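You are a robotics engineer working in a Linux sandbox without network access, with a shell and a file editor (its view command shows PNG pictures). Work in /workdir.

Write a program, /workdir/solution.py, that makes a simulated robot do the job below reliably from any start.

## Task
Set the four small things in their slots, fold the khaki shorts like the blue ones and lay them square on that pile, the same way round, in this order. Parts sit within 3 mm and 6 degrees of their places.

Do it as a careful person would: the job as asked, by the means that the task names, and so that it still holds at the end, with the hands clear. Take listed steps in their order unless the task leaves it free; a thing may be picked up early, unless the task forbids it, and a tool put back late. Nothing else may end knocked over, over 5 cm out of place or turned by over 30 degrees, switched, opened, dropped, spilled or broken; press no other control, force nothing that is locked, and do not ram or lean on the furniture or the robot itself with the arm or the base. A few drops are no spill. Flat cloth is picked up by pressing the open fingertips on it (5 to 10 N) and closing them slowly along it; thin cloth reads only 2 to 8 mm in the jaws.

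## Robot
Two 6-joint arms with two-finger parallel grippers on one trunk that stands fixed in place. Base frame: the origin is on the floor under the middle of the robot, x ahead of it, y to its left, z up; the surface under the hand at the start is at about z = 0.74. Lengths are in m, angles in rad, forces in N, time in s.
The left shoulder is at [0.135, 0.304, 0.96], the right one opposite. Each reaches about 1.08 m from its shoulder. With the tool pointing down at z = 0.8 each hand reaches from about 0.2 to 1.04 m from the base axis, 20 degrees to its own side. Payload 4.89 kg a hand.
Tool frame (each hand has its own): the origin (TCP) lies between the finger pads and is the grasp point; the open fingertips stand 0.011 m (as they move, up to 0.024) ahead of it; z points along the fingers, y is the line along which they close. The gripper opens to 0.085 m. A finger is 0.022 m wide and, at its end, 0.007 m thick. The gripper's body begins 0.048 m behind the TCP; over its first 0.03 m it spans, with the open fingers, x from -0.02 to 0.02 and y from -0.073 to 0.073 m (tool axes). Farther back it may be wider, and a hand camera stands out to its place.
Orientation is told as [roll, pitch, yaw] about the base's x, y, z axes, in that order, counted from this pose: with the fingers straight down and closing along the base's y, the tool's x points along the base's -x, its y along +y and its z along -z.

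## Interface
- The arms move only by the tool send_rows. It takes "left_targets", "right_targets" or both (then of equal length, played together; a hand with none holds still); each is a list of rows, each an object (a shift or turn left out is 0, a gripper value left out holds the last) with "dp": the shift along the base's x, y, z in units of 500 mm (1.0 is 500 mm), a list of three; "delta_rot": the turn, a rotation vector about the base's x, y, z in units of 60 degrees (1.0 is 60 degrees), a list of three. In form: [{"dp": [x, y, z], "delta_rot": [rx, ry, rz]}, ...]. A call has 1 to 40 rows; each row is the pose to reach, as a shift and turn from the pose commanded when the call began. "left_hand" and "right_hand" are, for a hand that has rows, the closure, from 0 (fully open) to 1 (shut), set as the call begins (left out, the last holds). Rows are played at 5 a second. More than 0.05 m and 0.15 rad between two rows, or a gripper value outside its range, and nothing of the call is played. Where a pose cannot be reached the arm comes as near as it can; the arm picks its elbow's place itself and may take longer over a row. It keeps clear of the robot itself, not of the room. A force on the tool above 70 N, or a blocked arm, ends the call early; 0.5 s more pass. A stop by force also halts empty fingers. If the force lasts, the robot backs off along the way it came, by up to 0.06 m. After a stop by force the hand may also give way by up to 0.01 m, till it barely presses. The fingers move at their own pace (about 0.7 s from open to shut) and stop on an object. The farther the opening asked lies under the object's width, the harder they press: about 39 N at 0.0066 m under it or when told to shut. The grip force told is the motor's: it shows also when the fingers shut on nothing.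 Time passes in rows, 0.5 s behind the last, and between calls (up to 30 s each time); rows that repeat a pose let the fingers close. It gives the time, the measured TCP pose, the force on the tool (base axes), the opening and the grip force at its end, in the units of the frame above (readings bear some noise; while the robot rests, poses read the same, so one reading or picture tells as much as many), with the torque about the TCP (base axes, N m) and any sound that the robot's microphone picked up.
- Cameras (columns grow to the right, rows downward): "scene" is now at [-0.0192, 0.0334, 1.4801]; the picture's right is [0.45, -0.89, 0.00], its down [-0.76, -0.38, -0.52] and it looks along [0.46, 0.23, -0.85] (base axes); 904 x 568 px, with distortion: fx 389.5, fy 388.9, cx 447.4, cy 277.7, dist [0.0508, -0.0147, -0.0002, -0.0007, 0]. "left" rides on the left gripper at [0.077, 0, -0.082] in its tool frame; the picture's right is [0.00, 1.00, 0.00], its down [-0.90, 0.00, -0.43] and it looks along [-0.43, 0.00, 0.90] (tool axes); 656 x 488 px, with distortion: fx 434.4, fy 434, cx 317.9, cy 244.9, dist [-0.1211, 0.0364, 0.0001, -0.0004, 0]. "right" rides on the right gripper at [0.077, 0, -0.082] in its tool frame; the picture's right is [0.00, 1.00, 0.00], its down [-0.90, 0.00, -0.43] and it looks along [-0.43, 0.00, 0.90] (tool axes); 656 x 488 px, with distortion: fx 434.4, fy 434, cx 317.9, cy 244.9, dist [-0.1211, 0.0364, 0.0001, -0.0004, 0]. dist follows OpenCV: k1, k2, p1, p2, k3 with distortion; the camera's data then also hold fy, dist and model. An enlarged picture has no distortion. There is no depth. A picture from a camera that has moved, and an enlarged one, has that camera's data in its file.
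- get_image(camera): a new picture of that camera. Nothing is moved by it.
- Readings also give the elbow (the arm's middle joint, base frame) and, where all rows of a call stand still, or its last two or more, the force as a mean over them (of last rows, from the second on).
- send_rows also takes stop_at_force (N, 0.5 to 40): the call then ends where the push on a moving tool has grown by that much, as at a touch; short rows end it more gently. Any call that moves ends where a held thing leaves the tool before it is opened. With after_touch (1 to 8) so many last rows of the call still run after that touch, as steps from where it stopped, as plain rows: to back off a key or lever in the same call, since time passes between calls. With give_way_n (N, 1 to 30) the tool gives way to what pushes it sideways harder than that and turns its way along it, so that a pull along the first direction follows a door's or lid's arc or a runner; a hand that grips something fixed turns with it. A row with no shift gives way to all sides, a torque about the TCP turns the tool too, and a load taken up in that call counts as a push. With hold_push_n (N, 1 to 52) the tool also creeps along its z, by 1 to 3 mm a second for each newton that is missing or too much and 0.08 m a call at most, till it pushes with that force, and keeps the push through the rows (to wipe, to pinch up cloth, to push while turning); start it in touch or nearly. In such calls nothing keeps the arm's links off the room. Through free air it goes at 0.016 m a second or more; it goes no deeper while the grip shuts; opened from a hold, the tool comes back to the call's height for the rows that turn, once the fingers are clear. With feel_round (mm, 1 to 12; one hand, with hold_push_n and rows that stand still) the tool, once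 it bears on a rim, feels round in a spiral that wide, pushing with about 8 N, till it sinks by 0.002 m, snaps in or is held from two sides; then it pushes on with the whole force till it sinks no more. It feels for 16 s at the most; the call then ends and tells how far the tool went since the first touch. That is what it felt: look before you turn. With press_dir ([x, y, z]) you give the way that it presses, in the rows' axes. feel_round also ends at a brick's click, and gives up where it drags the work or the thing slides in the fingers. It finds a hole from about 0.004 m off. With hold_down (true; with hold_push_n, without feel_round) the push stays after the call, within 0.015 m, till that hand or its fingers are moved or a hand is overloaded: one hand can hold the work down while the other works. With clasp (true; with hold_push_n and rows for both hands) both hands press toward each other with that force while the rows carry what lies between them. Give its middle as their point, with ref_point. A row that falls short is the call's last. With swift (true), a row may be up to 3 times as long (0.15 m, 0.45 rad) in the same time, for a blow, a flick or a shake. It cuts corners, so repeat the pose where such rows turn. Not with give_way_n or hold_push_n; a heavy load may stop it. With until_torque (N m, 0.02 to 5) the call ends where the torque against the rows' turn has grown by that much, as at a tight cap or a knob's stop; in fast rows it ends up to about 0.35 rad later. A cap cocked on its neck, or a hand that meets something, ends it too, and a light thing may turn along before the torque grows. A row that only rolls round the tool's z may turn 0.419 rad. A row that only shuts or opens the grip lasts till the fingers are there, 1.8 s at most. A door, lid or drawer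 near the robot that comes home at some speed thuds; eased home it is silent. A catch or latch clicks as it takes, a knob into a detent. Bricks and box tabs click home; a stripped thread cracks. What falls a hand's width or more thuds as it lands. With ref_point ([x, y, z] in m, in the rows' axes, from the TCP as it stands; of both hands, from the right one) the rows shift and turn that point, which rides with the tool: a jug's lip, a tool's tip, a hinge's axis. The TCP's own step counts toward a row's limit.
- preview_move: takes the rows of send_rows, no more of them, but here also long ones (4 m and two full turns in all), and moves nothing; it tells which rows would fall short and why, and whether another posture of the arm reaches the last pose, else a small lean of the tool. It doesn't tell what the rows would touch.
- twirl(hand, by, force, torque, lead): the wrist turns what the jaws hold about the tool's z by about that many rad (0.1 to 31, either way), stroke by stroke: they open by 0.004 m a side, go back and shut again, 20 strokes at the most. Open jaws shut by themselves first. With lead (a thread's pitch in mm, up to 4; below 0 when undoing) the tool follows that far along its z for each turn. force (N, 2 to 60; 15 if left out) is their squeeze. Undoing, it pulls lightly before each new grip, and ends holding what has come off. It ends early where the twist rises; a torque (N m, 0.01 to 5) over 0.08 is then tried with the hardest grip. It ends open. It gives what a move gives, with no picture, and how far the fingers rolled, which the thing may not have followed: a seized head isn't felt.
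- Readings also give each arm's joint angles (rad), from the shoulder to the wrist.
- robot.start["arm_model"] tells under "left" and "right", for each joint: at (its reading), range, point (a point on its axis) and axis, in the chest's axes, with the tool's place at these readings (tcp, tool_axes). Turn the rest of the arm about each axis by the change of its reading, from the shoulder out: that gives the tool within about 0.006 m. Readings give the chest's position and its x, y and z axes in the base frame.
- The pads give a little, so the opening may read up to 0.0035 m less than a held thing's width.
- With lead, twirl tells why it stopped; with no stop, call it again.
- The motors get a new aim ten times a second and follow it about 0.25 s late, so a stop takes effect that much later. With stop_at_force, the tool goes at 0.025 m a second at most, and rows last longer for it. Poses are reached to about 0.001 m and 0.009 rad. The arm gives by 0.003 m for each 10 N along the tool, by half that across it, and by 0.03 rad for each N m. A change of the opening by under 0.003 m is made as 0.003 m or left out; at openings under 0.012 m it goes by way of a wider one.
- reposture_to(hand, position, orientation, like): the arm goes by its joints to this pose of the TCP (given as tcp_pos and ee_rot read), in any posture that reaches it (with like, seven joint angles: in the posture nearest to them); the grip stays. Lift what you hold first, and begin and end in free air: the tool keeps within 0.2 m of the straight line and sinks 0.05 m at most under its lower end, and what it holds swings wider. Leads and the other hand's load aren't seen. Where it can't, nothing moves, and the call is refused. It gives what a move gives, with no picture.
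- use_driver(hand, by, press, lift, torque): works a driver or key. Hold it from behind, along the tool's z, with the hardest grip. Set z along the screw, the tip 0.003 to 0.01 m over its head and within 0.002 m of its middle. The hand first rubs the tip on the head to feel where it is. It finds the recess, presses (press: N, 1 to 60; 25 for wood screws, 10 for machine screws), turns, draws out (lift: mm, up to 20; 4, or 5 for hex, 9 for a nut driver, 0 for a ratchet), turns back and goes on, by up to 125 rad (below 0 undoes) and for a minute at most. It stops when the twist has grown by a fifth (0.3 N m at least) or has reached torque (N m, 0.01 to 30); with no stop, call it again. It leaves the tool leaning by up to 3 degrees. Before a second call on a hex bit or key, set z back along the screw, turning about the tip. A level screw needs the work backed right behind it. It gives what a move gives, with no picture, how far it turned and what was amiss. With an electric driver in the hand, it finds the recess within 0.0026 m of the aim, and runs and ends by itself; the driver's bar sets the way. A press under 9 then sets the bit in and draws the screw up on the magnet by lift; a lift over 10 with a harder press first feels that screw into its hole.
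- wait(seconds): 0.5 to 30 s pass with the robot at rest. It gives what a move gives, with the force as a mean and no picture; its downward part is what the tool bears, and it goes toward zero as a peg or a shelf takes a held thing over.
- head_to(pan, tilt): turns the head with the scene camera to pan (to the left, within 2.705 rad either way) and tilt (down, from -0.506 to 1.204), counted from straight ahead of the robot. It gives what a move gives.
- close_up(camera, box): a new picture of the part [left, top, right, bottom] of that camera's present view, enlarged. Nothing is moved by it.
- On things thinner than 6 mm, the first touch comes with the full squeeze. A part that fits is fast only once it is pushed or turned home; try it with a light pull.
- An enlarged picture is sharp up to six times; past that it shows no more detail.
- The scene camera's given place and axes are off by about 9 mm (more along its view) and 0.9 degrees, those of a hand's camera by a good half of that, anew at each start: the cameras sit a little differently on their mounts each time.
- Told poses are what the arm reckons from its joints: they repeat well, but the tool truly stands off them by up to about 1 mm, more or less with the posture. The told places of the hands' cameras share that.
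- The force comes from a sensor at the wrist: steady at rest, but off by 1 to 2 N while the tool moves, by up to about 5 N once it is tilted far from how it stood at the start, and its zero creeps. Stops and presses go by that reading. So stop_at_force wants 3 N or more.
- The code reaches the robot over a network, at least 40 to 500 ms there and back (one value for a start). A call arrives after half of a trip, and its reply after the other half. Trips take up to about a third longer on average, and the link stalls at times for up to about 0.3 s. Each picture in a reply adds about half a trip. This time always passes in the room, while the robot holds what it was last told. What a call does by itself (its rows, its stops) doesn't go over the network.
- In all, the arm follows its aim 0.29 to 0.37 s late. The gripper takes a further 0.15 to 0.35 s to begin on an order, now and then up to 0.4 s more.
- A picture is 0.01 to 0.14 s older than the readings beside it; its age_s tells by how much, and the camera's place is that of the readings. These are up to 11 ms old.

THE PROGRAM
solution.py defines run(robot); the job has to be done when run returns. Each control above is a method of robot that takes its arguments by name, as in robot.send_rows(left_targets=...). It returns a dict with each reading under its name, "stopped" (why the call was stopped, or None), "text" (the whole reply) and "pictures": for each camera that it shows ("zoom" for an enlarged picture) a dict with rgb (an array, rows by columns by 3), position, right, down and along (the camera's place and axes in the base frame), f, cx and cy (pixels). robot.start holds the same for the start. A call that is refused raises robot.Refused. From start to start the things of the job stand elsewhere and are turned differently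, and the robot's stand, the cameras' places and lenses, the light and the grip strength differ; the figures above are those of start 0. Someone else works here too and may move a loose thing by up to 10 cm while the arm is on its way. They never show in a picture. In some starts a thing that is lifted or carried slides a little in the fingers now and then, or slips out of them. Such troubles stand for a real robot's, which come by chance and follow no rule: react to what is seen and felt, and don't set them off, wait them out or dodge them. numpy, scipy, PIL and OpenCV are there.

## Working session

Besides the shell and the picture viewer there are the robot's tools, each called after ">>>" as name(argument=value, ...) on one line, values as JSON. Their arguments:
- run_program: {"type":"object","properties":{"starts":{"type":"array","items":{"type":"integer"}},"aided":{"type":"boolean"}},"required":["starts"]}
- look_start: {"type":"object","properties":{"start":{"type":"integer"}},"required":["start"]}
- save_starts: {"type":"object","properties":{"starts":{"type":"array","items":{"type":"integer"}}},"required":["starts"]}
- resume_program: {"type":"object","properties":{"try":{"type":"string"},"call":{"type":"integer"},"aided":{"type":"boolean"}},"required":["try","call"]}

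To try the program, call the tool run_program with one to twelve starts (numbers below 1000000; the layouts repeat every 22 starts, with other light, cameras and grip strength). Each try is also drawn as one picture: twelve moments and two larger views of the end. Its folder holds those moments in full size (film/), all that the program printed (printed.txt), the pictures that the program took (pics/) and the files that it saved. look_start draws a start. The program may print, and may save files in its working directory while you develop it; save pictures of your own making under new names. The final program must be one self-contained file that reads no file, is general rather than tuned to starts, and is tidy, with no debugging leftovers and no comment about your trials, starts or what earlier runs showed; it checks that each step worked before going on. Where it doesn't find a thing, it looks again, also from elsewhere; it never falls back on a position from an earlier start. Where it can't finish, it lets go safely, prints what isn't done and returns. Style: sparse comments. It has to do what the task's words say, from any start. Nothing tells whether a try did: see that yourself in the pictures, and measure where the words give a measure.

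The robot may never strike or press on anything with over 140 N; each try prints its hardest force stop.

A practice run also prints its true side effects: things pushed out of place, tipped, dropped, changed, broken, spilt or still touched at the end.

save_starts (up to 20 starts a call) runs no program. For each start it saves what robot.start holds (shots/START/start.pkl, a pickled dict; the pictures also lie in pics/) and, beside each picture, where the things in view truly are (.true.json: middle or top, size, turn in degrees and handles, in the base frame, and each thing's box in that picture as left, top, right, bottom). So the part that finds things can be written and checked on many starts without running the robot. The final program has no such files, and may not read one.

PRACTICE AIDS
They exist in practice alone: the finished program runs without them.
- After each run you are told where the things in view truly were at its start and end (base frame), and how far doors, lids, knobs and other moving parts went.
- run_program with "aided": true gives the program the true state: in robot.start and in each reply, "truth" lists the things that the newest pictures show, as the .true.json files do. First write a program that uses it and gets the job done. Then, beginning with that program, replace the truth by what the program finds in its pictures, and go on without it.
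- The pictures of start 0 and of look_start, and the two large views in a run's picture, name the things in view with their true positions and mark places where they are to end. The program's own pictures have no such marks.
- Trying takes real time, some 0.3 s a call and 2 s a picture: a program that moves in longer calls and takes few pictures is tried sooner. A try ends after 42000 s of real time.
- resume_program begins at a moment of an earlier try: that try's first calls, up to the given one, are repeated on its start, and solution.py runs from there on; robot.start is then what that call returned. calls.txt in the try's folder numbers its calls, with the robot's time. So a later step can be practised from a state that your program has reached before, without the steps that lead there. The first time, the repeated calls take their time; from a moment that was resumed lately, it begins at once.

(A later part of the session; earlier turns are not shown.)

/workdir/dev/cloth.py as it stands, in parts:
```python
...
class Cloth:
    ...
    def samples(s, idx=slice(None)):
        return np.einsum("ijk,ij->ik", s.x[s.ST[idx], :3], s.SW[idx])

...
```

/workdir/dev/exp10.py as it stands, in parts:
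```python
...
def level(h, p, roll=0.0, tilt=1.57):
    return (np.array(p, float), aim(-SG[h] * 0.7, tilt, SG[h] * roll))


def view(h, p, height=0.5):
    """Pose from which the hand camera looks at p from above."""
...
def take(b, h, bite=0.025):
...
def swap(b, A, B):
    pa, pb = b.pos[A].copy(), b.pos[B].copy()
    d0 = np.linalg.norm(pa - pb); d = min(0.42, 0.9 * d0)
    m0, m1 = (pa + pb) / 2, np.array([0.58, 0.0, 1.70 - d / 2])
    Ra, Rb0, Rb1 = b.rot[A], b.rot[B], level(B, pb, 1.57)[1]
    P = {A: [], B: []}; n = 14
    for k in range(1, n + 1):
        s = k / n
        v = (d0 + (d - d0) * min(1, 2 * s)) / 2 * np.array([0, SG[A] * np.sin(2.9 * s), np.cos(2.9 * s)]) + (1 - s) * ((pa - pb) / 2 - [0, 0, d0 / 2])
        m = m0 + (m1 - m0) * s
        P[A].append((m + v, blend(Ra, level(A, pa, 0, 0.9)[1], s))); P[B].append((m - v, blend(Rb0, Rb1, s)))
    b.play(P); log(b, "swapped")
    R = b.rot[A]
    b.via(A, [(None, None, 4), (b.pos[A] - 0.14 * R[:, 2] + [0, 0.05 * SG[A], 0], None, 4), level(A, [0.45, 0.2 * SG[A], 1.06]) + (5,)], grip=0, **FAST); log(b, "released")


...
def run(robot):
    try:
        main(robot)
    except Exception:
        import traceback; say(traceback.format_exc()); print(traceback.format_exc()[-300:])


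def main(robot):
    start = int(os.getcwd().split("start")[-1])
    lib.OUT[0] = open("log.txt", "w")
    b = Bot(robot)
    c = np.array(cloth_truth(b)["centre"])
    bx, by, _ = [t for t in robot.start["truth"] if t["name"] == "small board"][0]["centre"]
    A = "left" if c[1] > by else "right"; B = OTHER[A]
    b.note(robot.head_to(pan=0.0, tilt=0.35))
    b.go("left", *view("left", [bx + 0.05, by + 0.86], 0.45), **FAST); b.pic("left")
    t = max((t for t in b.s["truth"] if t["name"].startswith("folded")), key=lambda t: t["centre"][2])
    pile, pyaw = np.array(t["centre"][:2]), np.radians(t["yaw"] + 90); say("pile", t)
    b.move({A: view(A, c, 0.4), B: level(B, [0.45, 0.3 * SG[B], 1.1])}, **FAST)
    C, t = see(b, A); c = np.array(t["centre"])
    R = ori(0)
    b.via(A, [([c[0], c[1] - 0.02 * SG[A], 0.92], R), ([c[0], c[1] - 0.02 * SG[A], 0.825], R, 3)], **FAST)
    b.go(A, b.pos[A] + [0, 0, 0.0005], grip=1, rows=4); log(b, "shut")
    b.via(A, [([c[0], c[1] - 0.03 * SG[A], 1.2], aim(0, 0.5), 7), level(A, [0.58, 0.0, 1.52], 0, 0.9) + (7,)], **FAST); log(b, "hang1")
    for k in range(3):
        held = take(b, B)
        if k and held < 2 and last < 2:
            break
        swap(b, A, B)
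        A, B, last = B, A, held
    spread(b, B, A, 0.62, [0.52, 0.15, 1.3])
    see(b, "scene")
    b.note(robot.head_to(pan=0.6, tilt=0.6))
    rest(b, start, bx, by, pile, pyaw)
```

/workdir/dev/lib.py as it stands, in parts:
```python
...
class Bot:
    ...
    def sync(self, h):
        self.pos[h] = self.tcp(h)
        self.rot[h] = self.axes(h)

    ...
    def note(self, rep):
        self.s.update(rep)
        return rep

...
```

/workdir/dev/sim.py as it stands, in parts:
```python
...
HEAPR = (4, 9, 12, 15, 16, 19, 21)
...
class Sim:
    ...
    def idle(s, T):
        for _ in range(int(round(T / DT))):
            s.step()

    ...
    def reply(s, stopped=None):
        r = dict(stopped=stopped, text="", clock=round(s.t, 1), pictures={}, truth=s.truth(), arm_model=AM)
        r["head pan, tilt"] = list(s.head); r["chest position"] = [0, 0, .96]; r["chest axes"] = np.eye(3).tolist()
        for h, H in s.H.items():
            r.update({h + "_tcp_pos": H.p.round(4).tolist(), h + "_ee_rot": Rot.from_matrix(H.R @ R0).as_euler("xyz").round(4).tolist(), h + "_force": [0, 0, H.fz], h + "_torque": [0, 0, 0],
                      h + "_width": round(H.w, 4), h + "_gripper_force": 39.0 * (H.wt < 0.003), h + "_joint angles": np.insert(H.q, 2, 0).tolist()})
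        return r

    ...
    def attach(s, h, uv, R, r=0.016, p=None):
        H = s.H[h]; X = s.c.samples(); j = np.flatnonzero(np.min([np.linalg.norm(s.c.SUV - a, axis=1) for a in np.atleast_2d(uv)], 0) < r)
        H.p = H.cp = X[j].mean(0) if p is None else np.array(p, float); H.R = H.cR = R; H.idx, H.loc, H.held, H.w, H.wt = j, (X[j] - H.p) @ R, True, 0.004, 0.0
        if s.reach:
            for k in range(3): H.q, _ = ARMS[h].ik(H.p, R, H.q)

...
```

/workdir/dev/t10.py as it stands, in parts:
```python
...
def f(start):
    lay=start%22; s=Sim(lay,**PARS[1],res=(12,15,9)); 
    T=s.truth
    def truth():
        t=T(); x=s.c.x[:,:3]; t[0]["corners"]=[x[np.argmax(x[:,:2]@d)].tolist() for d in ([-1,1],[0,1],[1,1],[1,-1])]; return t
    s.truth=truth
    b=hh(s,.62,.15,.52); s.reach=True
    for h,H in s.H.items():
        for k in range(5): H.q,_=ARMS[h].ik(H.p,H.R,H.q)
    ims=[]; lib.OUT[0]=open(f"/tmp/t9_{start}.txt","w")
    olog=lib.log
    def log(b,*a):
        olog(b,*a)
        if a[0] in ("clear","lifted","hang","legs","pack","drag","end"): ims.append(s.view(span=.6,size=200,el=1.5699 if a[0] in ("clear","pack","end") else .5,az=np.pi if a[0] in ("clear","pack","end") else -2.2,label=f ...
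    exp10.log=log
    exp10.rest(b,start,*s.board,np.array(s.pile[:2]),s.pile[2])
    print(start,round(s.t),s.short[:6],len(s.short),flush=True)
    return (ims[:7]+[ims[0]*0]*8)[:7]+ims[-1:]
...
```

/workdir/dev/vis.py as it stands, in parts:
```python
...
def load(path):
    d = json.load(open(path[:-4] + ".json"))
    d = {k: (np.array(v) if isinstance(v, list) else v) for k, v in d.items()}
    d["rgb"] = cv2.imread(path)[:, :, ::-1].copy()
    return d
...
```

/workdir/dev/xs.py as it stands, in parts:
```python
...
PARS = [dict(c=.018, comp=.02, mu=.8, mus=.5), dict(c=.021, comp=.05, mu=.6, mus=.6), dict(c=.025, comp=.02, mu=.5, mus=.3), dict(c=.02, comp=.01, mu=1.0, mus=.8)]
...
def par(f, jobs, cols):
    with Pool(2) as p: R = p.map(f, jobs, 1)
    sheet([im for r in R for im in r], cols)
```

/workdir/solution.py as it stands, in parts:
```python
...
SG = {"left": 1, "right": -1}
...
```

```bash
cd /workdir; python3 - <<E
import json,glob
for s in (0,17):
  for f in sorted(glob.glob(f"shots/{s}/pics/*.true.json")):
    j=json.load(open(f)); j=j if isinstance(j,list) else j.get("things",j)
    print(f)
    for t in j: print("  ",t)
E
grep -h -o '"name": "[a-z ]*"' -r runs/008_start66 2>/dev/null | sort | uniq -c | head; grep -rn "folded work" runs/008_start66/* -l | head; grep -rh "folded work" runs --include=*.txt | head -3
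```

```text
shots/0/pics/000_left.true.json
   {'name': 'sorting magnet', 'centre': [0.279, -0.094, 0.757], 'size': [0.04, 0.033, 0.02], 'yaw': -13.0, 'tilt': 33, 'foot_top_z': [0.74, 0.775]}
   {'name': 'yellow chalk', 'centre': [0.361, 0.138, 0.761], 'size': [0.06, 0.018, 0.018], 'yaw': 65.0, 'tilt': 0, 'foot_top_z': [0.752, 0.77]}
   {'name': 'insulating tape', 'centre': [0.283, -0.015, 0.761], 'size': [0.056, 0.056, 0.019], 'yaw': -90.0, 'tilt': 0, 'foot_top_z': [0.752, 0.771]}
   {'name': 'rubbing stone', 'centre': [0.353, -0.047, 0.762], 'size': [0.07, 0.025, 0.02], 'yaw': 94.0, 'tilt': 0, 'foot_top_z': [0.752, 0.772]}
   {'name': 'khaki work shorts', 'centre': [0.359, 0.504, 0.775], 'corners': [[0.236, 0.557, 0.75], [0.314, 0.397, 0.75], [0.483, 0.53, 0.758], [0.405, 0.635, 0.752]], 'top_z': 0.868, 'own_corners': [[0.407, 0.49, 0.741], [0.4, 0.611, 0.741], [0.291, 0.62, 0.744], [0.267, 0.472, 0.743]], 'lies_open': 0.17, 'neck': [0.338, 0.576, 0.741], 'box': [113, -20, 409, 90]}
   {'name': 'slotted caddy', 'centre': [0.473, 0.03, 0.759], 'size': [0.19, 0.124, 0.015], 'yaw': -90.0, 'tilt': 0, 'foot_top_z': [0.752, 0.767]}
   {'name': 'small board', 'centre': [0.395, 0.03, 0.746], 'size': [0.22, 0.29, 0.012], 'yaw': -90.0, 'tilt': 0, 'foot_top_z': [0.74, 0.752]}
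shots/0/pics/000_right.true.json
   {'name': 'sorting magnet', 'centre': [0.279, -0.094, 0.757], 'size': [0.04, 0.033, 0.02], 'yaw': -13.0, 'tilt': 33, 'foot_top_z': [0.74, 0.775]}
   {'name': 'yellow chalk', 'centre': [0.361, 0.138, 0.761], 'size': [0.06, 0.018, 0.018], 'yaw': 65.0, 'tilt': 0, 'foot_top_z': [0.752, 0.77]}
   {'name': 'insulating tape', 'centre': [0.283, -0.015, 0.761], 'size': [0.056, 0.056, 0.019], 'yaw': -90.0, 'tilt': 0, 'foot_top_z': [0.752, 0.771]}
   {'name': 'rubbing stone', 'centre': [0.353, -0.047, 0.762], 'size': [0.07, 0.025, 0.02], 'yaw': 94.0, 'tilt': 0, 'foot_top_z': [0.752, 0.772]}
   {'name': 'khaki work shorts', 'centre': [0.359, 0.504, 0.775], 'corners': [[0.236, 0.557, 0.75], [0.314, 0.397, 0.75], [0.483, 0.53, 0.758], [0.405, 0.635, 0.752]], 'top_z': 0.868, 'own_corners': [[0.407, 0.49, 0.741], [0.4, 0.611, 0.741], [0.291, 0.62, 0.744], [0.267, 0.472, 0.743]], 'lies_open': 0.17, 'neck': [0.338, 0.576, 0.741]}
   {'name': 'slotted caddy', 'centre': [0.473, 0.03, 0.759], 'size': [0.19, 0.124, 0.015], 'yaw': -90.0, 'tilt': 0, 'foot_top_z': [0.752, 0.767], 'box': [225, -20, 515, 126]}
   {'name': 'small board', 'centre': [0.395, 0.03, 0.746], 'size': [0.22, 0.29, 0.012], 'yaw': -90.0, 'tilt': 0, 'foot_top_z': [0.74, 0.752], 'box': [208, -20, 527, 129]}
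shots/0/pics/000_scene.true.json
   {'name': 'sorting magnet', 'centre': [0.279, -0.094, 0.757], 'size': [0.04, 0.033, 0.02], 'yaw': -13.0, 'tilt': 33, 'foot_top_z': [0.74, 0.775], 'box': [574, 360, 603, 389]}
   {'name': 'yellow chalk', 'centre': [0.361, 0.138, 0.761], 'size': [0.06, 0.018, 0.018], 'yaw': 65.0, 'tilt': 0, 'foot_top_z': [0.752, 0.77], 'box': [477, 278, 503, 304]}
   {'name': 'insulating tape', 'centre': [0.283, -0.015, 0.761], 'size': [0.056, 0.056, 0.019], 'yaw': -90.0, 'tilt': 0, 'foot_top_z': [0.752, 0.771], 'box': [533, 338, 564, 370]}
   {'name': 'rubbing stone', 'centre': [0.353, -0.047, 0.762], 'size': [0.07, 0.025, 0.02], 'yaw': 94.0, 'tilt': 0, 'foot_top_z': [0.752, 0.772], 'box': [555, 316, 596, 343]}
   {'name': 'khaki work shorts', 'centre': [0.359, 0.504, 0.775], 'corners': [[0.236, 0.557, 0.75], [0.314, 0.397, 0.75], [0.483, 0.53, 0.758], [0.405, 0.635, 0.752]], 'top_z': 0.868, 'own_corners': [[0.407, 0.49, 0.741], [0.4, 0.611, 0.741], [0.291, 0.62, 0.744], [0.267, 0.472, 0.743]], 'lies_open': 0.17, 'neck': [0.338, 0.576, 0.741], 'box': [320, 190, 385, 263]}
   {'name': 'slotted caddy', 'centre': [0.473, 0.03, 0.759], 'size': [0.19, 0.124, 0.015], 'yaw': -90.0, 'tilt': 0, 'foot_top_z': [0.752, 0.767], 'box': [504, 231, 609, 311]}
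   {'name': 'small board', 'centre': [0.395, 0.03, 0.746], 'size': [0.22, 0.29, 0.012], 'yaw': -90.0, 'tilt': 0, 'foot_top_z': [0.74, 0.752], 'box': [467, 231, 615, 388]}
shots/17/pics/000_left.true.json
   {'name': 'sorting magnet', 'centre': [0.392, -0.061, 0.756], 'size': [0.04, 0.033, 0.02], 'yaw': -3.0, 'tilt': 90, 'foot_top_z': [0.74, 0.773]}
   {'name': 'yellow chalk', 'centre': [0.461, 0.172, 0.761], 'size': [0.06, 0.018, 0.018], 'yaw': -94.0, 'tilt': 0, 'foot_top_z': [0.752, 0.77], 'box': [-30, 204, 22, 228]}
   {'name': 'insulating tape', 'centre': [0.444, 0.079, 0.761], 'size': [0.056, 0.056, 0.019], 'yaw': 126.0, 'tilt': 0, 'foot_top_z': [0.752, 0.771]}
   {'name': 'rubbing stone', 'centre': [0.352, 0.164, 0.762], 'size': [0.07, 0.025, 0.02], 'yaw': -18.0, 'tilt': 0, 'foot_top_z': [0.752, 0.772]}
   {'name': 'khaki work shorts', 'centre': [0.461, 0.596, 0.775], 'corners': [[0.337, 0.57, 0.758], [0.415, 0.465, 0.752], [0.584, 0.543, 0.75], [0.506, 0.703, 0.75]], 'top_z': 0.868, 'own_corners': [[0.413, 0.61, 0.741], [0.42, 0.489, 0.741], [0.529, 0.48, 0.744], [0.553, 0.628, 0.743]], 'lies_open': 0.17, 'neck': [0.482, 0.524, 0.741], 'box': [257, 83, 505, 310]}
   {'name': 'slotted caddy', 'centre': [0.573, 0.08, 0.759], 'size': [0.19, 0.124, 0.015], 'yaw': -90.0, 'tilt': 0, 'foot_top_z': [0.752, 0.767], 'box': [-30, 254, 42, 350]}
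   {'name': 'small board', 'centre': [0.495, 0.08, 0.746], 'size': [0.22, 0.29, 0.012], 'yaw': -90.0, 'tilt': 0, 'foot_top_z': [0.74, 0.752], 'box': [-29, 104, 60, 345]}
shots/17/pics/000_right.true.json
   {'name': 'sorting magnet', 'centre': [0.392, -0.061, 0.756], 'size': [0.04, 0.033, 0.02], 'yaw': -3.0, 'tilt': 90, 'foot_top_z': [0.74, 0.773]}
   {'name': 'yellow chalk', 'centre': [0.461, 0.172, 0.761], 'size': [0.06, 0.018, 0.018], 'yaw': -94.0, 'tilt': 0, 'foot_top_z': [0.752, 0.77], 'box': [438, 8, 524, 42]}
   {'name': 'insulating tape', 'centre': [0.444, 0.079, 0.761], 'size': [0.056, 0.056, 0.019], 'yaw': 126.0, 'tilt': 0, 'foot_top_z': [0.752, 0.771], 'box': [323, -21, 401, 37]}
   {'name': 'rubbing stone', 'centre': [0.352, 0.164, 0.762], 'size': [0.07, 0.025, 0.02], 'yaw': -18.0, 'tilt': 0, 'foot_top_z': [0.752, 0.772]}
   {'name': 'khaki work shorts', 'centre': [0.461, 0.596, 0.775], 'corners': [[0.337, 0.57, 0.758], [0.415, 0.465, 0.752], [0.584, 0.543, 0.75], [0.506, 0.703, 0.75]], 'top_z': 0.868, 'own_corners': [[0.413, 0.61, 0.741], [0.42, 0.489, 0.741], [0.529, 0.48, 0.744], [0.553, 0.628, 0.743]], 'lies_open': 0.17, 'neck': [0.482, 0.524, 0.741]}
   {'name': 'slotted caddy', 'centre': [0.573, 0.08, 0.759], 'size': [0.19, 0.124, 0.015], 'yaw': -90.0, 'tilt': 0, 'foot_top_z': [0.752, 0.767], 'box': [238, 88, 480, 234]}
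   {'name': 'small board', 'centre': [0.495, 0.08, 0.746], 'size': [0.22, 0.29, 0.012], 'yaw': -90.0, 'tilt': 0, 'foot_top_z': [0.74, 0.752], 'box': [213, -20, 510, 232]}
shots/17/pics/000_scene.true.json
   {'name': 'sorting magnet', 'centre': [0.392, -0.061, 0.756], 'size': [0.04, 0.033, 0.02], 'yaw': -3.0, 'tilt': 90, 'foot_top_z': [0.74, 0.773], 'box': [649, 404, 679, 438]}
   {'name': 'yellow chalk', 'centre': [0.461, 0.172, 0.761], 'size': [0.06, 0.018, 0.018], 'yaw': -94.0, 'tilt': 0, 'foot_top_z': [0.752, 0.77], 'box': [535, 301, 569, 329]}
   {'name': 'insulating tape', 'centre': [0.444, 0.079, 0.761], 'size': [0.056, 0.056, 0.019], 'yaw': 126.0, 'tilt': 0, 'foot_top_z': [0.752, 0.771], 'box': [578, 331, 614, 366]}
   {'name': 'rubbing stone', 'centre': [0.352, 0.164, 0.762], 'size': [0.07, 0.025, 0.02], 'yaw': -18.0, 'tilt': 0, 'foot_top_z': [0.752, 0.772], 'box': [505, 343, 546, 379]}
   {'name': 'khaki work shorts', 'centre': [0.461, 0.596, 0.775], 'corners': [[0.337, 0.57, 0.758], [0.415, 0.465, 0.752], [0.584, 0.543, 0.75], [0.506, 0.703, 0.75]], 'top_z': 0.868, 'own_corners': [[0.413, 0.61, 0.741], [0.42, 0.489, 0.741], [0.529, 0.48, 0.744], [0.553, 0.628, 0.743]], 'lies_open': 0.17, 'neck': [0.482, 0.524, 0.741], 'box': [388, 183, 444, 262]}
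   {'name': 'slotted caddy', 'centre': [0.573, 0.08, 0.759], 'size': [0.19, 0.124, 0.015], 'yaw': -90.0, 'tilt': 0, 'foot_top_z': [0.752, 0.767], 'box': [563, 253, 690, 351]}
   {'name': 'small board', 'centre': [0.495, 0.08, 0.746], 'size': [0.22, 0.29, 0.012], 'yaw': -90.0, 'tilt': 0, 'foot_top_z': [0.74, 0.752], 'box': [511, 253, 696, 434]}
1.6873772144317627 taken [{'name': 'sorting magnet', 'centre': [0.279, -0.094, 0.757], 'size': [0.04, 0.033, 0.02], 'yaw': -13.0, 'tilt': 33, 'foot_top_z': [0.74, 0.775]}, {'name': 'yellow chalk', 'centre': [0.361, 0.138, 0.761], 'size': [0.06, 0.018, 0.018], 'yaw': 65.0, 'tilt': 0, 'foot_top_z': [0.752, 0.77]}, {'name': 'insulating tape', 'centre': [0.283, -0.015, 0.761], 'size': [0.056, 0.056, 0.019], 'yaw': -90.0, 'tilt': 0, 'foot_top_z': [0.752, 0.771]}, {'name': 'rubbing stone', 'centre': [0.353, -0.047, 0.762], 'size': [0.07, 0.025, 0.02], 'yaw': 94.0, 'tilt': 0, 'foot_top_z': [0.752, 0.772]}, {'name': 'khaki work shorts', 'centre': [0.359, 0.504, 0.775], 'corners': [[0.236, 0.557, 0.75], [0.314, 0.397, 0.75], [0.483, 0.53, 0.758], [0.405, 0.635, 0.752]], 'top_z': 0.868, 'own_corners': [[0.407, 0.49, 0.741], [0.4, 0.611, 0.741], [0.291, 0.62, 0.744], [0.267, 0.472, 0.743]], 'lies_open': 0.17, 'neck': [0.338, 0.576, 0.741]}, {'name': 'slotted caddy', 'centre': [0.473, 0.03, 0.759], 'size': [0.19, 0.124, 0.015], 'yaw': -90.0, 'tilt': 0, 'foot_top_z': [0.752, 0.767]}, {'name': 'small board', 'centre': [0.395, 0.03, 0.746], 'size': [0.22, 0.29, 0.012], 'yaw': -90.0, 'tilt': 0, 'foot_top_z': [0.74, 0.752]}, {'name': 'folded work shorts', 'centre': [0.44, 0.884, 0.764], 'size': [0.317, 0.278, 0.016], 'yaw': -86.0, 'tilt': 0, 'foot_top_z': [0.756, 0.772]}, {'name': 'folded work shorts', 'centre': [0.433, 0.884, 0.748], 'size': [0.317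, 0.278, 0.016], 'yaw': -89.0, 'tilt': 0, 'foot_top_z': [0.737, 0.758]}]
```

```bash
cd /workdir/dev; cat > t10b.py <<'E'
from xs import *
import exp10, lib, io, os
def f(start):
    lay=start%22; s=Sim(lay,**PARS[1],res=(12,15,9)); 
    T=s.truth
    def truth():
        t=T(); x=s.c.x[:,:3]; t[0]["corners"]=[x[np.argmax(x[:,:2]@d)].tolist() for d in ([-1,1],[0,1],[1,1],[1,-1])]; t[2]["name"]="folded work shorts"; return t
    s.truth=truth
    bx,by=s.board; c=np.array([bx-.06,by-.27] if lay in HEAPR else [bx-.036,by+.474])
    u,v=s.c.UV.T
    s.c.x[:,0]=c[0]+(v-.25)*.4+.02*np.sin(u*30); s.c.x[:,1]=c[1]+u*.35; s.c.x[:,2]=.80+.05*np.sin(v*35)+.03*np.cos(u*40)+.02; s.c.v[:]=0; s.calm=0; s.idle(.05)
    os.makedirs(f"/tmp/x_start{start}",exist_ok=True); os.chdir(f"/tmp/x_start{start}")
    ims=[]
    olog=lib.log
    def log(b,*a):
        olog(b,*a)
        if a[0] in ("hang1","took","swapped","spread"): ims.append(s.view(span=1.2,size=200,el=.1,az=np.pi,label=f"{start} {a[0]}"))
    exp10.log=log; exp10.rest=lambda *a:None
    g=exp10.Bot.go
    def go(b,h,p=None,R=None,grip=None,**kw):
        r=g(b,h,p,R,grip,**kw)
        if grip==1 and not s.H[h].held and b.pos[h][2]<.9:
            X=s.c.samples(); s.attach(h,s.c.SUV[np.linalg.norm(X-b.pos[h],axis=1).argmin()],b.rot[h]); b.note(s.reply()); b.sync(h)
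        return r
    exp10.Bot.go=go
    exp10.run(s)
    print(start,round(s.t),s.short[:16],len(s.short),flush=True)
    return (ims[:8]+[ims[0]*0]*8)[:8]
par(f,[int(a) for a in sys.argv[1:]],8)
E
timeout 550 python3 t10b.py 88 9 12 14; cat /tmp/x_start88/log.txt | cut -c1-220
```

```text
9 48 [(3.2, 'left', 'wrist', [0.45, 0.3, 1.1], -2.84, 0.0, 0.27)] 1
88 54 [(3.0, 'right', 'wrist', [0.45, -0.3, 1.1], 2.84, 0.0, 0.27), (48.9, 'left', 'wrist', [0.46, 0.23, 1.07], -0.33, 0.32, 0.14), (48.9, 'left', 'wrist', [0.46, 0.26, 1.07], -0.87, 0.25, 0.14)] 3
12 47 [(3.0, 'left', 'wrist', [0.5, 0.39, 1.09], -0.98, 0.22, 0.18), (3.0, 'left', 'wrist', [0.45, 0.3, 1.1], -2.84, 0.0, 0.27)] 2
Traceback (most recent call last):
  File "/workdir/dev/exp10.py", line 252, in run
    main(robot)
    ~~~~^^^^^^^
  File "/workdir/dev/exp10.py", line 275, in main
    held = take(b, B)
  File "/workdir/dev/exp10.py", line 52, in take
    raise RuntimeError("no tip")
RuntimeError: no tip

14 41 [(3.2, 'right', 'wrist', [0.45, -0.3, 1.1], 2.84, 0.0, 0.27), (8.7, 'left', [0.373, 1.35, 0.975], 0.06), (8.7, 'left', [0.36, 1.461, 1.0], 0.166), (8.7, 'left', [0.378, 1.365, 1.045], 0.105), (8.7, 'left', [0.396, 1.269, 1.091], 0.051), (8.7, 'left', [0.414, 1.174, 1.137], 0.004), (12.5, 'right', [0.443, 0.569, 1.118], 0.033), (12.5, 'right', [0.442, 0.678, 1.121], 0.14), (12.5, 'right', [0.441, 0.787, 1.123], 0.247), (16.2, 'right', [0.463, 0.82, 1.122], 0.285), (16.2, 'right', [0.485, 0.854, 1.12], 0.322), (16.2, 'right', [0.507, 0.887, 1.119], 0.36), (16.2, 'right', [0.53, 0.921, 1.118], 0.397), (16.2, 'right', [0.552, 0.954, 1.116], 0.435), (16.2, 'right', [0.574, 0.988, 1.115], 0.473), (16.2, 'right', [0.596, 1.021, 1.113], 0.512)] 72
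pile {'name': 'folded work shorts', 'centre': [0.431, 0.881, 0.756], 'yaw': np.float64(-89.0)}
   cloth ('left',) {'centre': [0.354, 0.501, 0.767], 'top_z': np.float64(0.822), 'own_corners': [[0.456, 0.421, 0.741], [0.472, 0.582, 0.741], [0.361, 0.56, 0.741], [0.331, 0.421, 0.741]], 'neck': [0.323, 0.512, 0.746], 
[8.3|3] shut | L [0.354, 0.481, 0.826] [0.0, 0.0, 0.0] 0.0082 R [0.45, -0.3, 1.1] [0.0, 0.0, 0.0] 0.085 
[11.8|6] hang1 | L [0.58, 0.0, 1.52] [0.0, 0.0, 0.0] 0.0082 R [0.45, -0.3, 1.1] [0.0, 0.0, 0.0] 0.085 
   cloth ('scene',) {'centre': [0.612, -0.008, 1.412], 'top_z': np.float64(1.537), 'own_corners': [[0.711, -0.088, 1.423], [0.685, -0.037, 1.411], [0.614, 0.073, 1.301], [0.613, -0.05, 1.33]], 'neck': [0.566, 0.014, 1.33
   cloth ('right', 'scene') {'centre': [0.615, -0.013, 1.412], 'top_z': np.float64(1.537), 'own_corners': [[0.716, -0.09, 1.43], [0.687, -0.04, 1.412], [0.62, 0.056, 1.295], [0.621, -0.057, 1.335]], 'neck': [0.569, -0.0,
   cloth ('right',) {'centre': [0.615, -0.016, 1.413], 'top_z': np.float64(1.537), 'own_corners': [[0.715, -0.093, 1.433], [0.688, -0.041, 1.413], [0.621, 0.05, 1.293], [0.621, -0.062, 1.337]], 'neck': [0.57, -0.006, 1.3
[17.5|10] took 2 | L [0.58, 0.0, 1.52] [0.0, 0.0, 0.0] 0.0082 R [0.623, 0.055, 1.32] [0.0, 0.0, 0.0] 0.0082 
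[21.0|12] swapped | L [0.58, 0.023, 1.512] [0.0, 0.0, 0.0] 0.0082 R [0.58, -0.023, 1.697] [0.0, 0.0, 0.0] 0.0082 
[24.4|15] released | L [0.45, 0.2, 1.06] [0.0, 0.0, 0.0] 0.085 R [0.58, -0.023, 1.697] [0.0, 0.0, 0.0] 0.0082 
   cloth ('scene',) {'centre': [0.56, -0.021, 1.503], 'top_z': np.float64(1.709), 'own_corners': [[0.591, -0.017, 1.323], [0.562, 0.114, 1.449], [0.59, -0.049, 1.692], [0.482, -0.054, 1.475]], 'neck': [0.54, -0.069, 1.58
   cloth ('left', 'scene') {'centre': [0.563, -0.023, 1.503], 'top_z': np.float64(1.709), 'own_corners': [[0.596, -0.02, 1.323], [0.571, 0.113, 1.448], [0.59, -0.049, 1.692], [0.485, -0.055, 1.475]], 'neck': [0.541, -0.0
   cloth ('left',) {'centre': [0.565, -0.024, 1.503], 'top_z': np.float64(1.709), 'own_corners': [[0.598, -0.023, 1.323], [0.575, 0.112, 1.447], [0.59, -0.049, 1.692], [0.486, -0.058, 1.474]], 'neck': [0.542, -0.071, 1.5
[29.8|19] took 0 | L [0.599, -0.023, 1.348] [0.0, 0.0, 0.0] 0.0082 R [0.58, -0.023, 1.697] [0.0, 0.0, 0.0] 0.0082 
[33.3|21] swapped | L [0.58, 0.038, 1.695] [0.0, 0.0, 0.0] 0.0082 R [0.58, -0.038, 1.39] [0.0, 0.0, 0.0] 0.0082 
[36.7|24] released | L [0.58, 0.038, 1.695] [0.0, 0.0, 0.0] 0.0082 R [0.45, -0.2, 1.06] [0.0, 0.0, 0.0] 0.085 
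   cloth ('scene',) {'centre': [0.561, 0.02, 1.472], 'top_z': np.float64(1.703), 'own_corners': [[0.608, 0.032, 1.688], [0.474, 0.056, 1.404], [0.618, 0.05, 1.287], [0.526, 0.076, 1.485]], 'neck': [0.587, 0.06, 1.396], '
   cloth ('right', 'scene') {'centre': [0.562, 0.02, 1.472], 'top_z': np.float64(1.703), 'own_corners': [[0.608, 0.032, 1.688], [0.476, 0.057, 1.403], [0.62, 0.051, 1.288], [0.527, 0.075, 1.485]], 'neck': [0.589, 0.061, 
   cloth ('right',) {'centre': [0.565, 0.022, 1.472], 'top_z': np.float64(1.703), 'own_corners': [[0.608, 0.032, 1.688], [0.479, 0.059, 1.402], [0.625, 0.053, 1.289], [0.529, 0.077, 1.485]], 'neck': [0.592, 0.063, 1.397]
[42.1|27] took 2 | L [0.58, 0.038, 1.695] [0.0, 0.0, 0.0] 0.0082 R [0.625, 0.054, 1.314] [0.0, 0.0, 0.0] 0.0082 
[45.6|30] swapped | L [0.58, 0.041, 1.359] [0.0, 0.0, 0.0] 0.0082 R [0.58, -0.041, 1.695] [0.0, 0.0, 0.0] 0.0082 
[48.9|32] released | L [0.45, 0.2, 1.06] [0.0, 0.0, 0.0] 0.085 R [0.58, -0.041, 1.695] [0.0, 0.0, 0.0] 0.0082 
[52.5|34] spread 0.691637233600598 | L [0.52, 0.46, 1.3] [0.0, 0.0, 0.0] 0.085 R [0.52, -0.16, 1.3] [0.0, 0.0, 0.0] 0.0082 
   cloth ('scene',) {'centre': [0.508, -0.15, 1.116], 'top_z': np.float64(1.326), 'own_corners': [[0.568, -0.178, 0.886], [0.425, -0.151, 1.017], [0.521, -0.174, 1.3], [0.485, -0.13, 1.101]], 'neck': [0.497, -0.17, 1.222
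```

```bash
cd /workdir/dev; python3 - <<'E'
s=open("exp10.py").read()
s=s.replace("level(A, [0.45, 0.2 * SG[A], 1.06])","level(A, [0.54, 0.22 * SG[A], 1.06])")
s=s.replace("level(B, [0.45, 0.3 * SG[B], 1.1])","level(B, [0.54, 0.22 * SG[B], 1.12])")
s=s.replace("""    for k in range(3):
        held = take(b, B)
        if k and held < 2 and last < 2:""","""    for k in range(5):
        held = take(b, B)
        if k and held < 2 and last < 2 or k == 4:""")
open("exp10.py","w").write(s)
E
timeout 550 python3 t10b.py 88 9; cp exp10.py ../solution.py; sed -i '1i import sys; sys.path.insert(0, "/workdir/dev")' ../solution.py; head -5 ../solution.py
```

```text
9 48 [] 0
88 47 [] 0
import sys; sys.path.insert(0, "/workdir/dev")
import os
from lib import *
import lib
TABLE = 0.74
```

>>> run_program(starts=[66,88,110,132,6,17,14,9,7,5,12,15], aided=true)

```text
start 66: the program ran to its end; ended at 171 s after 98 calls; force stops 0; side effects: none; picture: runs/009_start66/film.png
truly, at the start (base frame, m): sorting magnet middle [0.279, -0.094, 0.757], turned -13.0 degrees; yellow chalk middle [0.361, 0.138, 0.761], turned 65.0 degrees; insulating tape middle [0.283, -0.015, 0.761], turned -90.0 degrees; rubbing stone middle [0.353, -0.047, 0.762], turned 94.0 degrees; khaki work shorts middle [0.359, 0.504, 0.775], its own corners (two of the hem, then the upper outer ends) [[0.407, 0.49, 0.741], [0.4, 0.611, 0.741], [0.291, 0.62, 0.744], [0.267, 0.472, 0.743]], the middle of its top edge [0.338, 0.576, 0.741], 17% lying open; slotted caddy middle [0.473, 0.03, 0.759], turned -90.0 degrees; small board middle [0.395, 0.03, 0.746], turned -90.0 degrees
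truly, at the end (base frame, m): yellow chalk middle [0.361, 0.138, 0.761], turned 65.0 degrees; rubbing stone middle [0.353, -0.047, 0.762], turned 94.0 degrees; khaki work shorts middle [0.696, 0.206, 0.761], its own corners (two of the hem, then the upper outer ends) [[0.719, 0.179, 0.741], [0.809, 0.221, 0.741], [0.789, 0.077, 0.742], [0.726, 0.08, 0.754]], the middle of its top edge [0.848, 0.209, 0.764], 20% lying open; folded work shorts middle [0.44, 0.884, 0.764], turned -86.0 degrees; folded work shorts middle [0.433, 0.884, 0.748], turned -89.0 degrees

start 88: the program ran to its end; ended at 165 s after 120 calls; force stops 0; side effects: none; picture: runs/009_start88/film.png
truly, at the start (base frame, m): sorting magnet middle [0.279, -0.094, 0.757], turned -13.0 degrees; yellow chalk middle [0.361, 0.138, 0.761], turned 65.0 degrees; insulating tape middle [0.283, -0.015, 0.761], turned -90.0 degrees; rubbing stone middle [0.353, -0.047, 0.762], turned 94.0 degrees; khaki work shorts middle [0.359, 0.504, 0.775], its own corners (two of the hem, then the upper outer ends) [[0.407, 0.49, 0.741], [0.4, 0.611, 0.741], [0.291, 0.62, 0.744], [0.267, 0.472, 0.743]], the middle of its top edge [0.338, 0.576, 0.741], 17% lying open; slotted caddy middle [0.473, 0.03, 0.759], turned -90.0 degrees; small board middle [0.395, 0.03, 0.746], turned -90.0 degrees
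truly, at the end (base frame, m): yellow chalk middle [0.361, 0.138, 0.761], turned 65.0 degrees; insulating tape middle [0.283, -0.015, 0.761], turned -90.0 degrees; rubbing stone middle [0.353, -0.047, 0.762], turned 94.0 degrees; khaki work shorts middle [0.696, 0.213, 0.766], its own corners (two of the hem, then the upper outer ends) [[0.709, 0.216, 0.741], [0.83, 0.218, 0.742], [0.771, 0.08, 0.742], [0.694, 0.1, 0.776]], the middle of its top edge [0.835, 0.205, 0.772], 18% lying open; folded work shorts middle [0.44, 0.884, 0.764], turned -86.0 degrees; folded work shorts middle [0.433, 0.884, 0.748], turned -89.0 degrees

start 110: the program ran to its end; ended at 178 s after 120 calls; force stops 0; side effects: none; picture: runs/009_start110/film.png
truly, at the start (base frame, m): sorting magnet middle [0.279, -0.094, 0.757], turned -13.0 degrees; yellow chalk middle [0.361, 0.138, 0.761], turned 65.0 degrees; insulating tape middle [0.283, -0.015, 0.761], turned -90.0 degrees; rubbing stone middle [0.353, -0.047, 0.762], turned 94.0 degrees; khaki work shorts middle [0.359, 0.504, 0.775], its own corners (two of the hem, then the upper outer ends) [[0.407, 0.49, 0.741], [0.4, 0.611, 0.741], [0.291, 0.62, 0.744], [0.267, 0.472, 0.743]], the middle of its top edge [0.338, 0.576, 0.741], 17% lying open; slotted caddy middle [0.473, 0.03, 0.759], turned -90.0 degrees; small board middle [0.395, 0.03, 0.746], turned -90.0 degrees
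truly, at the end (base frame, m): yellow chalk middle [0.361, 0.138, 0.761], turned 65.0 degrees; rubbing stone middle [0.353, -0.047, 0.762], turned 94.0 degrees; khaki work shorts middle [0.423, 0.921, 0.785], its own corners (two of the hem, then the upper outer ends) [[0.514, 0.738, 0.782], [0.484, 1.01, 0.775], [0.586, 0.878, 0.778], [0.549, 0.874, 0.81]], the middle of its top edge [0.558, 1.046, 0.791], 30% lying open; folded work shorts middle [0.44, 0.884, 0.764], turned -86.0 degrees; folded work shorts middle [0.433, 0.884, 0.748], turned -89.0 degrees

start 132: the program ran to its end; ended at 188 s after 129 calls; force stops 0; side effects: none; picture: runs/009_start132/film.png
truly, at the start (base frame, m): sorting magnet middle [0.279, -0.094, 0.757], turned -13.0 degrees; yellow chalk middle [0.361, 0.138, 0.761], turned 65.0 degrees; insulating tape middle [0.283, -0.015, 0.761], turned -90.0 degrees; rubbing stone middle [0.353, -0.047, 0.762], turned 94.0 degrees; khaki work shorts middle [0.359, 0.504, 0.775], its own corners (two of the hem, then the upper outer ends) [[0.407, 0.49, 0.741], [0.4, 0.611, 0.741], [0.291, 0.62, 0.744], [0.267, 0.472, 0.743]], the middle of its top edge [0.338, 0.576, 0.741], 17% lying open; slotted caddy middle [0.473, 0.03, 0.759], turned -90.0 degrees; small board middle [0.395, 0.03, 0.746], turned -90.0 degrees
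truly, at the end (base frame, m): yellow chalk middle [0.361, 0.138, 0.761], turned 65.0 degrees; rubbing stone middle [0.353, -0.047, 0.762], turned 94.0 degrees; khaki work shorts middle [0.444, 0.916, 0.79], its own corners (two of the hem, then the upper outer ends) [[0.578, 0.851, 0.788], [0.562, 0.739, 0.746], [0.613, 0.907, 0.773], [0.327, 0.962, 0.833]], the middle of its top edge [0.508, 1.001, 0.808], 29% lying open; folded work shorts middle [0.439, 0.884, 0.764], turned -86.0 degrees; folded work shorts middle [0.433, 0.884, 0.748], turned -89.0 degrees

start 6: the program ran to its end; ended at 257 s after 146 calls; force stops 0; side effects: none; picture: runs/009_start6/film.png
truly, at the start (base frame, m): sorting magnet middle [0.404, 0.103, 0.762], turned -172.0 degrees; yellow chalk middle [0.443, 0.2, 0.758], turned 84.0 degrees; insulating tape middle [0.397, -0.02, 0.761], turned -170.0 degrees; rubbing stone middle [0.373, 0.161, 0.762], turned 154.0 degrees; khaki work shorts middle [0.461, 0.596, 0.775], its own corners (two of the hem, then the upper outer ends) [[0.413, 0.61, 0.741], [0.42, 0.489, 0.741], [0.529, 0.48, 0.744], [0.553, 0.628, 0.743]], the middle of its top edge [0.482, 0.524, 0.741], 17% lying open; slotted caddy middle [0.573, 0.08, 0.759], turned -90.0 degrees; small board middle [0.495, 0.08, 0.746], turned -90.0 degrees
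truly, at the end (base frame, m): sorting magnet middle [0.404, 0.103, 0.762], turned -172.0 degrees; yellow chalk middle [0.443, 0.2, 0.758], turned 84.0 degrees; insulating tape middle [0.397, -0.02, 0.761], turned -170.0 degrees; rubbing stone middle [0.373, 0.161, 0.762], turned 154.0 degrees; khaki work shorts middle [0.603, 0.949, 0.784], its own corners (two of the hem, then the upper outer ends) [[0.742, 1.091, 0.742], [0.695, 0.855, 0.741], [0.774, 0.937, 0.771], [0.558, 1.03, 0.795]], the middle of its top edge [0.668, 1.049, 0.794], 35% lying open; folded work shorts middle [0.566, 0.94, 0.764], turned -95.0 degrees; folded work shorts middle [0.558, 0.945, 0.748], turned -97.0 degrees

start 17: the program ran to its end; ended at 251 s after 124 calls; force stops 0; side effects: none; picture: runs/009_start17/film.png
truly, at the start (base frame, m): sorting magnet middle [0.392, -0.061, 0.756], turned -3.0 degrees; yellow chalk middle [0.461, 0.172, 0.761], turned -94.0 degrees; insulating tape middle [0.444, 0.079, 0.761], turned 126.0 degrees; rubbing stone middle [0.352, 0.164, 0.762], turned -18.0 degrees; khaki work shorts middle [0.461, 0.596, 0.775], its own corners (two of the hem, then the upper outer ends) [[0.413, 0.61, 0.741], [0.42, 0.489, 0.741], [0.529, 0.48, 0.744], [0.553, 0.628, 0.743]], the middle of its top edge [0.482, 0.524, 0.741], 17% lying open; slotted caddy middle [0.573, 0.08, 0.759], turned -90.0 degrees; small board middle [0.495, 0.08, 0.746], turned -90.0 degrees
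truly, at the end (base frame, m): yellow chalk middle [0.461, 0.172, 0.761], turned -94.0 degrees; insulating tape middle [0.444, 0.079, 0.761], turned 126.0 degrees; rubbing stone middle [0.352, 0.164, 0.762], turned -17.0 degrees; khaki work shorts middle [0.55, 0.949, 0.787], its own corners (two of the hem, then the upper outer ends) [[0.654, 0.775, 0.768], [0.678, 0.846, 0.785], [0.666, 0.894, 0.784], [0.661, 0.916, 0.815]], the middle of its top edge [0.669, 1.074, 0.788], 28% lying open; folded work shorts middle [0.572, 0.93, 0.764], turned -88.0 degrees; folded work shorts middle [0.564, 0.928, 0.748], turned -91.0 degrees

start 14: the program ran to its end; ended at 192 s after 136 calls; force stops 0; side effects: none; picture: runs/009_start14/film.png
truly, at the start (base frame, m): sorting magnet middle [0.447, 0.353, 0.757], turned -14.0 degrees; yellow chalk middle [0.393, 0.252, 0.761], turned 15.0 degrees; insulating tape middle [0.444, 0.134, 0.761], turned -164.0 degrees; rubbing stone middle [0.361, 0.353, 0.759], turned -137.0 degrees; khaki work shorts middle [0.459, 0.704, 0.775], its own corners (two of the hem, then the upper outer ends) [[0.507, 0.69, 0.741], [0.5, 0.811, 0.741], [0.391, 0.82, 0.744], [0.367, 0.672, 0.743]], the middle of its top edge [0.438, 0.776, 0.741], 17% lying open; slotted caddy middle [0.573, 0.23, 0.759], turned -90.0 degrees; small board middle [0.495, 0.23, 0.746], turned -90.0 degrees
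truly, at the end (base frame, m): sorting magnet middle [0.447, 0.353, 0.757], turned -14.0 degrees; yellow chalk middle [0.393, 0.252, 0.761], turned 15.0 degrees; insulating tape middle [0.444, 0.134, 0.761], turned -164.0 degrees; rubbing stone middle [0.361, 0.353, 0.759], turned -137.0 degrees; khaki work shorts middle [0.574, 1.07, 0.778], its own corners (two of the hem, then the upper outer ends) [[0.653, 1.048, 0.744], [0.686, 0.773, 0.744], [0.739, 1.11, 0.75], [0.44, 1.214, 0.826]], the middle of its top edge [0.617, 1.23, 0.786], 41% lying open; folded work shorts middle [0.52, 1.113, 0.764], turned -93.0 degrees; folded work shorts middle [0.511, 1.116, 0.748], turned -96.0 degrees

start 9: the program ran to its end; ended at 62 s after 45 calls; force stops 0; side effects: shorts is still touched; picture: runs/009_start9/film.png
truly, at the start (base frame, m): sorting magnet middle [0.368, 0.03, 0.762], turned 116.0 degrees; yellow chalk middle [0.366, 0.207, 0.761], turned 127.0 degrees; insulating tape middle [0.243, 0.035, 0.759], turned 103.0 degrees; rubbing stone middle [0.268, 0.216, 0.762], turned -131.0 degrees; khaki work shorts middle [0.322, -0.149, 0.775], its own corners (two of the hem, then the upper outer ends) [[0.31, -0.198, 0.741], [0.431, -0.188, 0.741], [0.438, -0.079, 0.744], [0.289, -0.058, 0.743]], the middle of its top edge [0.394, -0.127, 0.741], 18% lying open; slotted caddy middle [0.473, 0.13, 0.759], turned -90.0 degrees; small board middle [0.395, 0.13, 0.746], turned -90.0 degrees
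truly, at the end (base frame, m): khaki work shorts middle [0.583, 0.028, 1.31], its own corners (two of the hem, then the upper outer ends) [[0.606, 0.064, 1.691], [0.595, 0.085, 1.016], [0.59, 0.003, 1.05], [0.637, 0.061, 1.26]], the middle of its top edge [0.619, -0.08, 1.18], 11% lying open; slotted caddy middle [0.473, 0.13, 0.759], turned -90.0 degrees; small board middle [0.395, 0.13, 0.746], turned -90.0 degrees
Traceback (most recent call last):
  File "solution.py", line 253, in run
    main(robot)
    ~~~~^^^^^^^
  File "solution.py", line 276, in main
    held = take(b, B)
  File "solution.py", line 53, in take
    raise RuntimeError("no tip")
RuntimeError: no tip

start 7: the program ran to its end; ended at 202 s after 128 calls; force stops 0; side effects: none; picture: runs/009_start7/film.png
truly, at the start (base frame, m): sorting magnet middle [0.326, 0.054, 0.762], turned 11.0 degrees; yellow chalk middle [0.428, 0.104, 0.761], turned -73.0 degrees; insulating tape middle [0.322, -0.014, 0.761], turned -107.0 degrees; rubbing stone middle [0.309, 0.162, 0.762], turned -3.0 degrees; khaki work shorts middle [0.409, 0.554, 0.775], its own corners (two of the hem, then the upper outer ends) [[0.457, 0.54, 0.741], [0.45, 0.661, 0.741], [0.341, 0.67, 0.744], [0.317, 0.522, 0.743]], the middle of its top edge [0.388, 0.626, 0.741], 17% lying open; slotted caddy middle [0.523, 0.08, 0.759], turned -90.0 degrees; small board middle [0.445, 0.08, 0.746], turned -90.0 degrees
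truly, at the end (base frame, m): sorting magnet middle [0.326, 0.054, 0.762], turned 11.0 degrees; yellow chalk middle [0.428, 0.104, 0.761], turned -73.0 degrees; rubbing stone middle [0.309, 0.162, 0.762], turned -3.0 degrees; khaki work shorts middle [0.561, 0.899, 0.782], its own corners (two of the hem, then the upper outer ends) [[0.74, 0.76, 0.754], [0.502, 0.963, 0.773], [0.701, 0.906, 0.766], [0.726, 0.823, 0.758]], the middle of its top edge [0.686, 0.979, 0.804], 33% lying open; folded work shorts middle [0.544, 0.933, 0.764], turned -86.0 degrees; folded work shorts middle [0.537, 0.932, 0.748], turned -89.0 degrees

start 5: the program ran to its end; ended at 192 s after 129 calls; force stops 0; side effects: none; picture: runs/009_start5/film.png
truly, at the start (base frame, m): sorting magnet middle [0.626, -0.039, 0.757], turned 54.0 degrees; yellow chalk middle [0.726, 0.145, 0.761], turned -99.0 degrees; insulating tape middle [0.633, 0.035, 0.761], turned -90.0 degrees; rubbing stone middle [0.611, 0.13, 0.762], turned -24.0 degrees; khaki work shorts middle [0.709, 0.554, 0.775], its own corners (two of the hem, then the upper outer ends) [[0.757, 0.54, 0.741], [0.749, 0.661, 0.741], [0.641, 0.671, 0.744], [0.617, 0.522, 0.743]], the middle of its top edge [0.687, 0.626, 0.741], 17% lying open; small board middle [0.745, 0.08, 0.746], turned -90.0 degrees; slotted caddy middle [0.823, 0.08, 0.759], turned -90.0 degrees
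truly, at the end (base frame, m): sorting magnet middle [0.626, -0.035, 0.757], turned 51.0 degrees; yellow chalk middle [0.726, 0.145, 0.761], turned -99.0 degrees; insulating tape middle [0.633, 0.035, 0.761], turned -90.0 degrees; rubbing stone middle [0.611, 0.13, 0.762], turned -24.0 degrees; khaki work shorts middle [0.858, 1.0, 0.792], its own corners (two of the hem, then the upper outer ends) [[0.967, 0.914, 0.766], [1.015, 0.855, 0.748], [0.999, 0.999, 0.833], [0.783, 1.055, 0.845]], the middle of its top edge [0.913, 1.137, 0.772], 29% lying open; folded work shorts middle [0.838, 0.965, 0.764], turned -91.0 degrees; folded work shorts middle [0.829, 0.965, 0.748], turned -94.0 degrees

start 12: the program ran to its end; ended at 241 s after 129 calls; force stops 0; side effects: none; picture: runs/009_start12/film.png
truly, at the start (base frame, m): sorting magnet middle [0.796, -0.01, 0.762], turned -12.0 degrees; yellow chalk middle [0.826, 0.063, 0.761], turned 72.0 degrees; insulating tape middle [0.712, 0.004, 0.761], turned -136.0 degrees; rubbing stone middle [0.705, 0.133, 0.762], turned 133.0 degrees; khaki work shorts middle [0.782, -0.186, 0.775], its own corners (two of the hem, then the upper outer ends) [[0.768, -0.234, 0.741], [0.89, -0.225, 0.741], [0.898, -0.117, 0.744], [0.749, -0.094, 0.743]], the middle of its top edge [0.853, -0.164, 0.741], 17% lying open; small board middle [0.845, 0.08, 0.746], turned -90.0 degrees
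truly, at the end (base frame, m): sorting magnet middle [0.796, -0.01, 0.762], turned -12.0 degrees; yellow chalk middle [0.826, 0.063, 0.761], turned 72.0 degrees; insulating tape middle [0.712, 0.004, 0.761], turned -136.0 degrees; rubbing stone middle [0.705, 0.133, 0.762], turned 133.0 degrees; khaki work shorts middle [0.974, 0.976, 0.79], its own corners (two of the hem, then the upper outer ends) [[0.93, 0.793, 0.742], [0.987, 0.896, 0.78], [0.892, 1.021, 0.805], [1.12, 0.894, 0.781]], the middle of its top edge [1.071, 1.041, 0.804], 28% lying open; folded work shorts middle [0.972, 0.932, 0.764], turned -96.0 degrees; folded work shorts middle [0.965, 0.939, 0.748], turned -99.0 degrees

start 15: the program ran to its end; ended at 193 s after 129 calls; force stops 0; side effects: none; picture: runs/009_start15/film.png
truly, at the start (base frame, m): sorting magnet middle [0.755, 0.127, 0.762], turned -84.0 degrees; yellow chalk middle [0.809, 0.13, 0.761], turned -98.0 degrees; insulating tape middle [0.709, 0.031, 0.761], turned -36.0 degrees; rubbing stone middle [0.667, 0.145, 0.752], turned -85.0 degrees; khaki work shorts middle [0.798, -0.177, 0.775], its own corners (two of the hem, then the upper outer ends) [[0.783, -0.225, 0.741], [0.905, -0.221, 0.741], [0.917, -0.113, 0.744], [0.77, -0.084, 0.743]], the middle of its top edge [0.871, -0.158, 0.741], 17% lying open; small board middle [0.845, 0.08, 0.746], turned -90.0 degrees
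truly, at the end (base frame, m): sorting magnet middle [0.764, 0.14, 0.762], turned -87.0 degrees; yellow chalk middle [0.818, 0.14, 0.761], turned -101.0 degrees; insulating tape middle [0.713, 0.045, 0.761], turned -38.0 degrees; rubbing stone middle [0.675, 0.152, 0.752], turned -85.0 degrees; khaki work shorts middle [0.966, 0.94, 0.79], its own corners (two of the hem, then the upper outer ends) [[1.108, 0.854, 0.742], [1.035, 0.86, 0.756], [0.973, 0.926, 0.847], [1.059, 0.853, 0.768]], the middle of its top edge [1.063, 0.851, 0.797], 25% lying open; folded work shorts middle [0.931, 0.958, 0.764], turned -105.0 degrees; folded work shorts middle [0.937, 0.961, 0.748], turned -109.0 degrees
```

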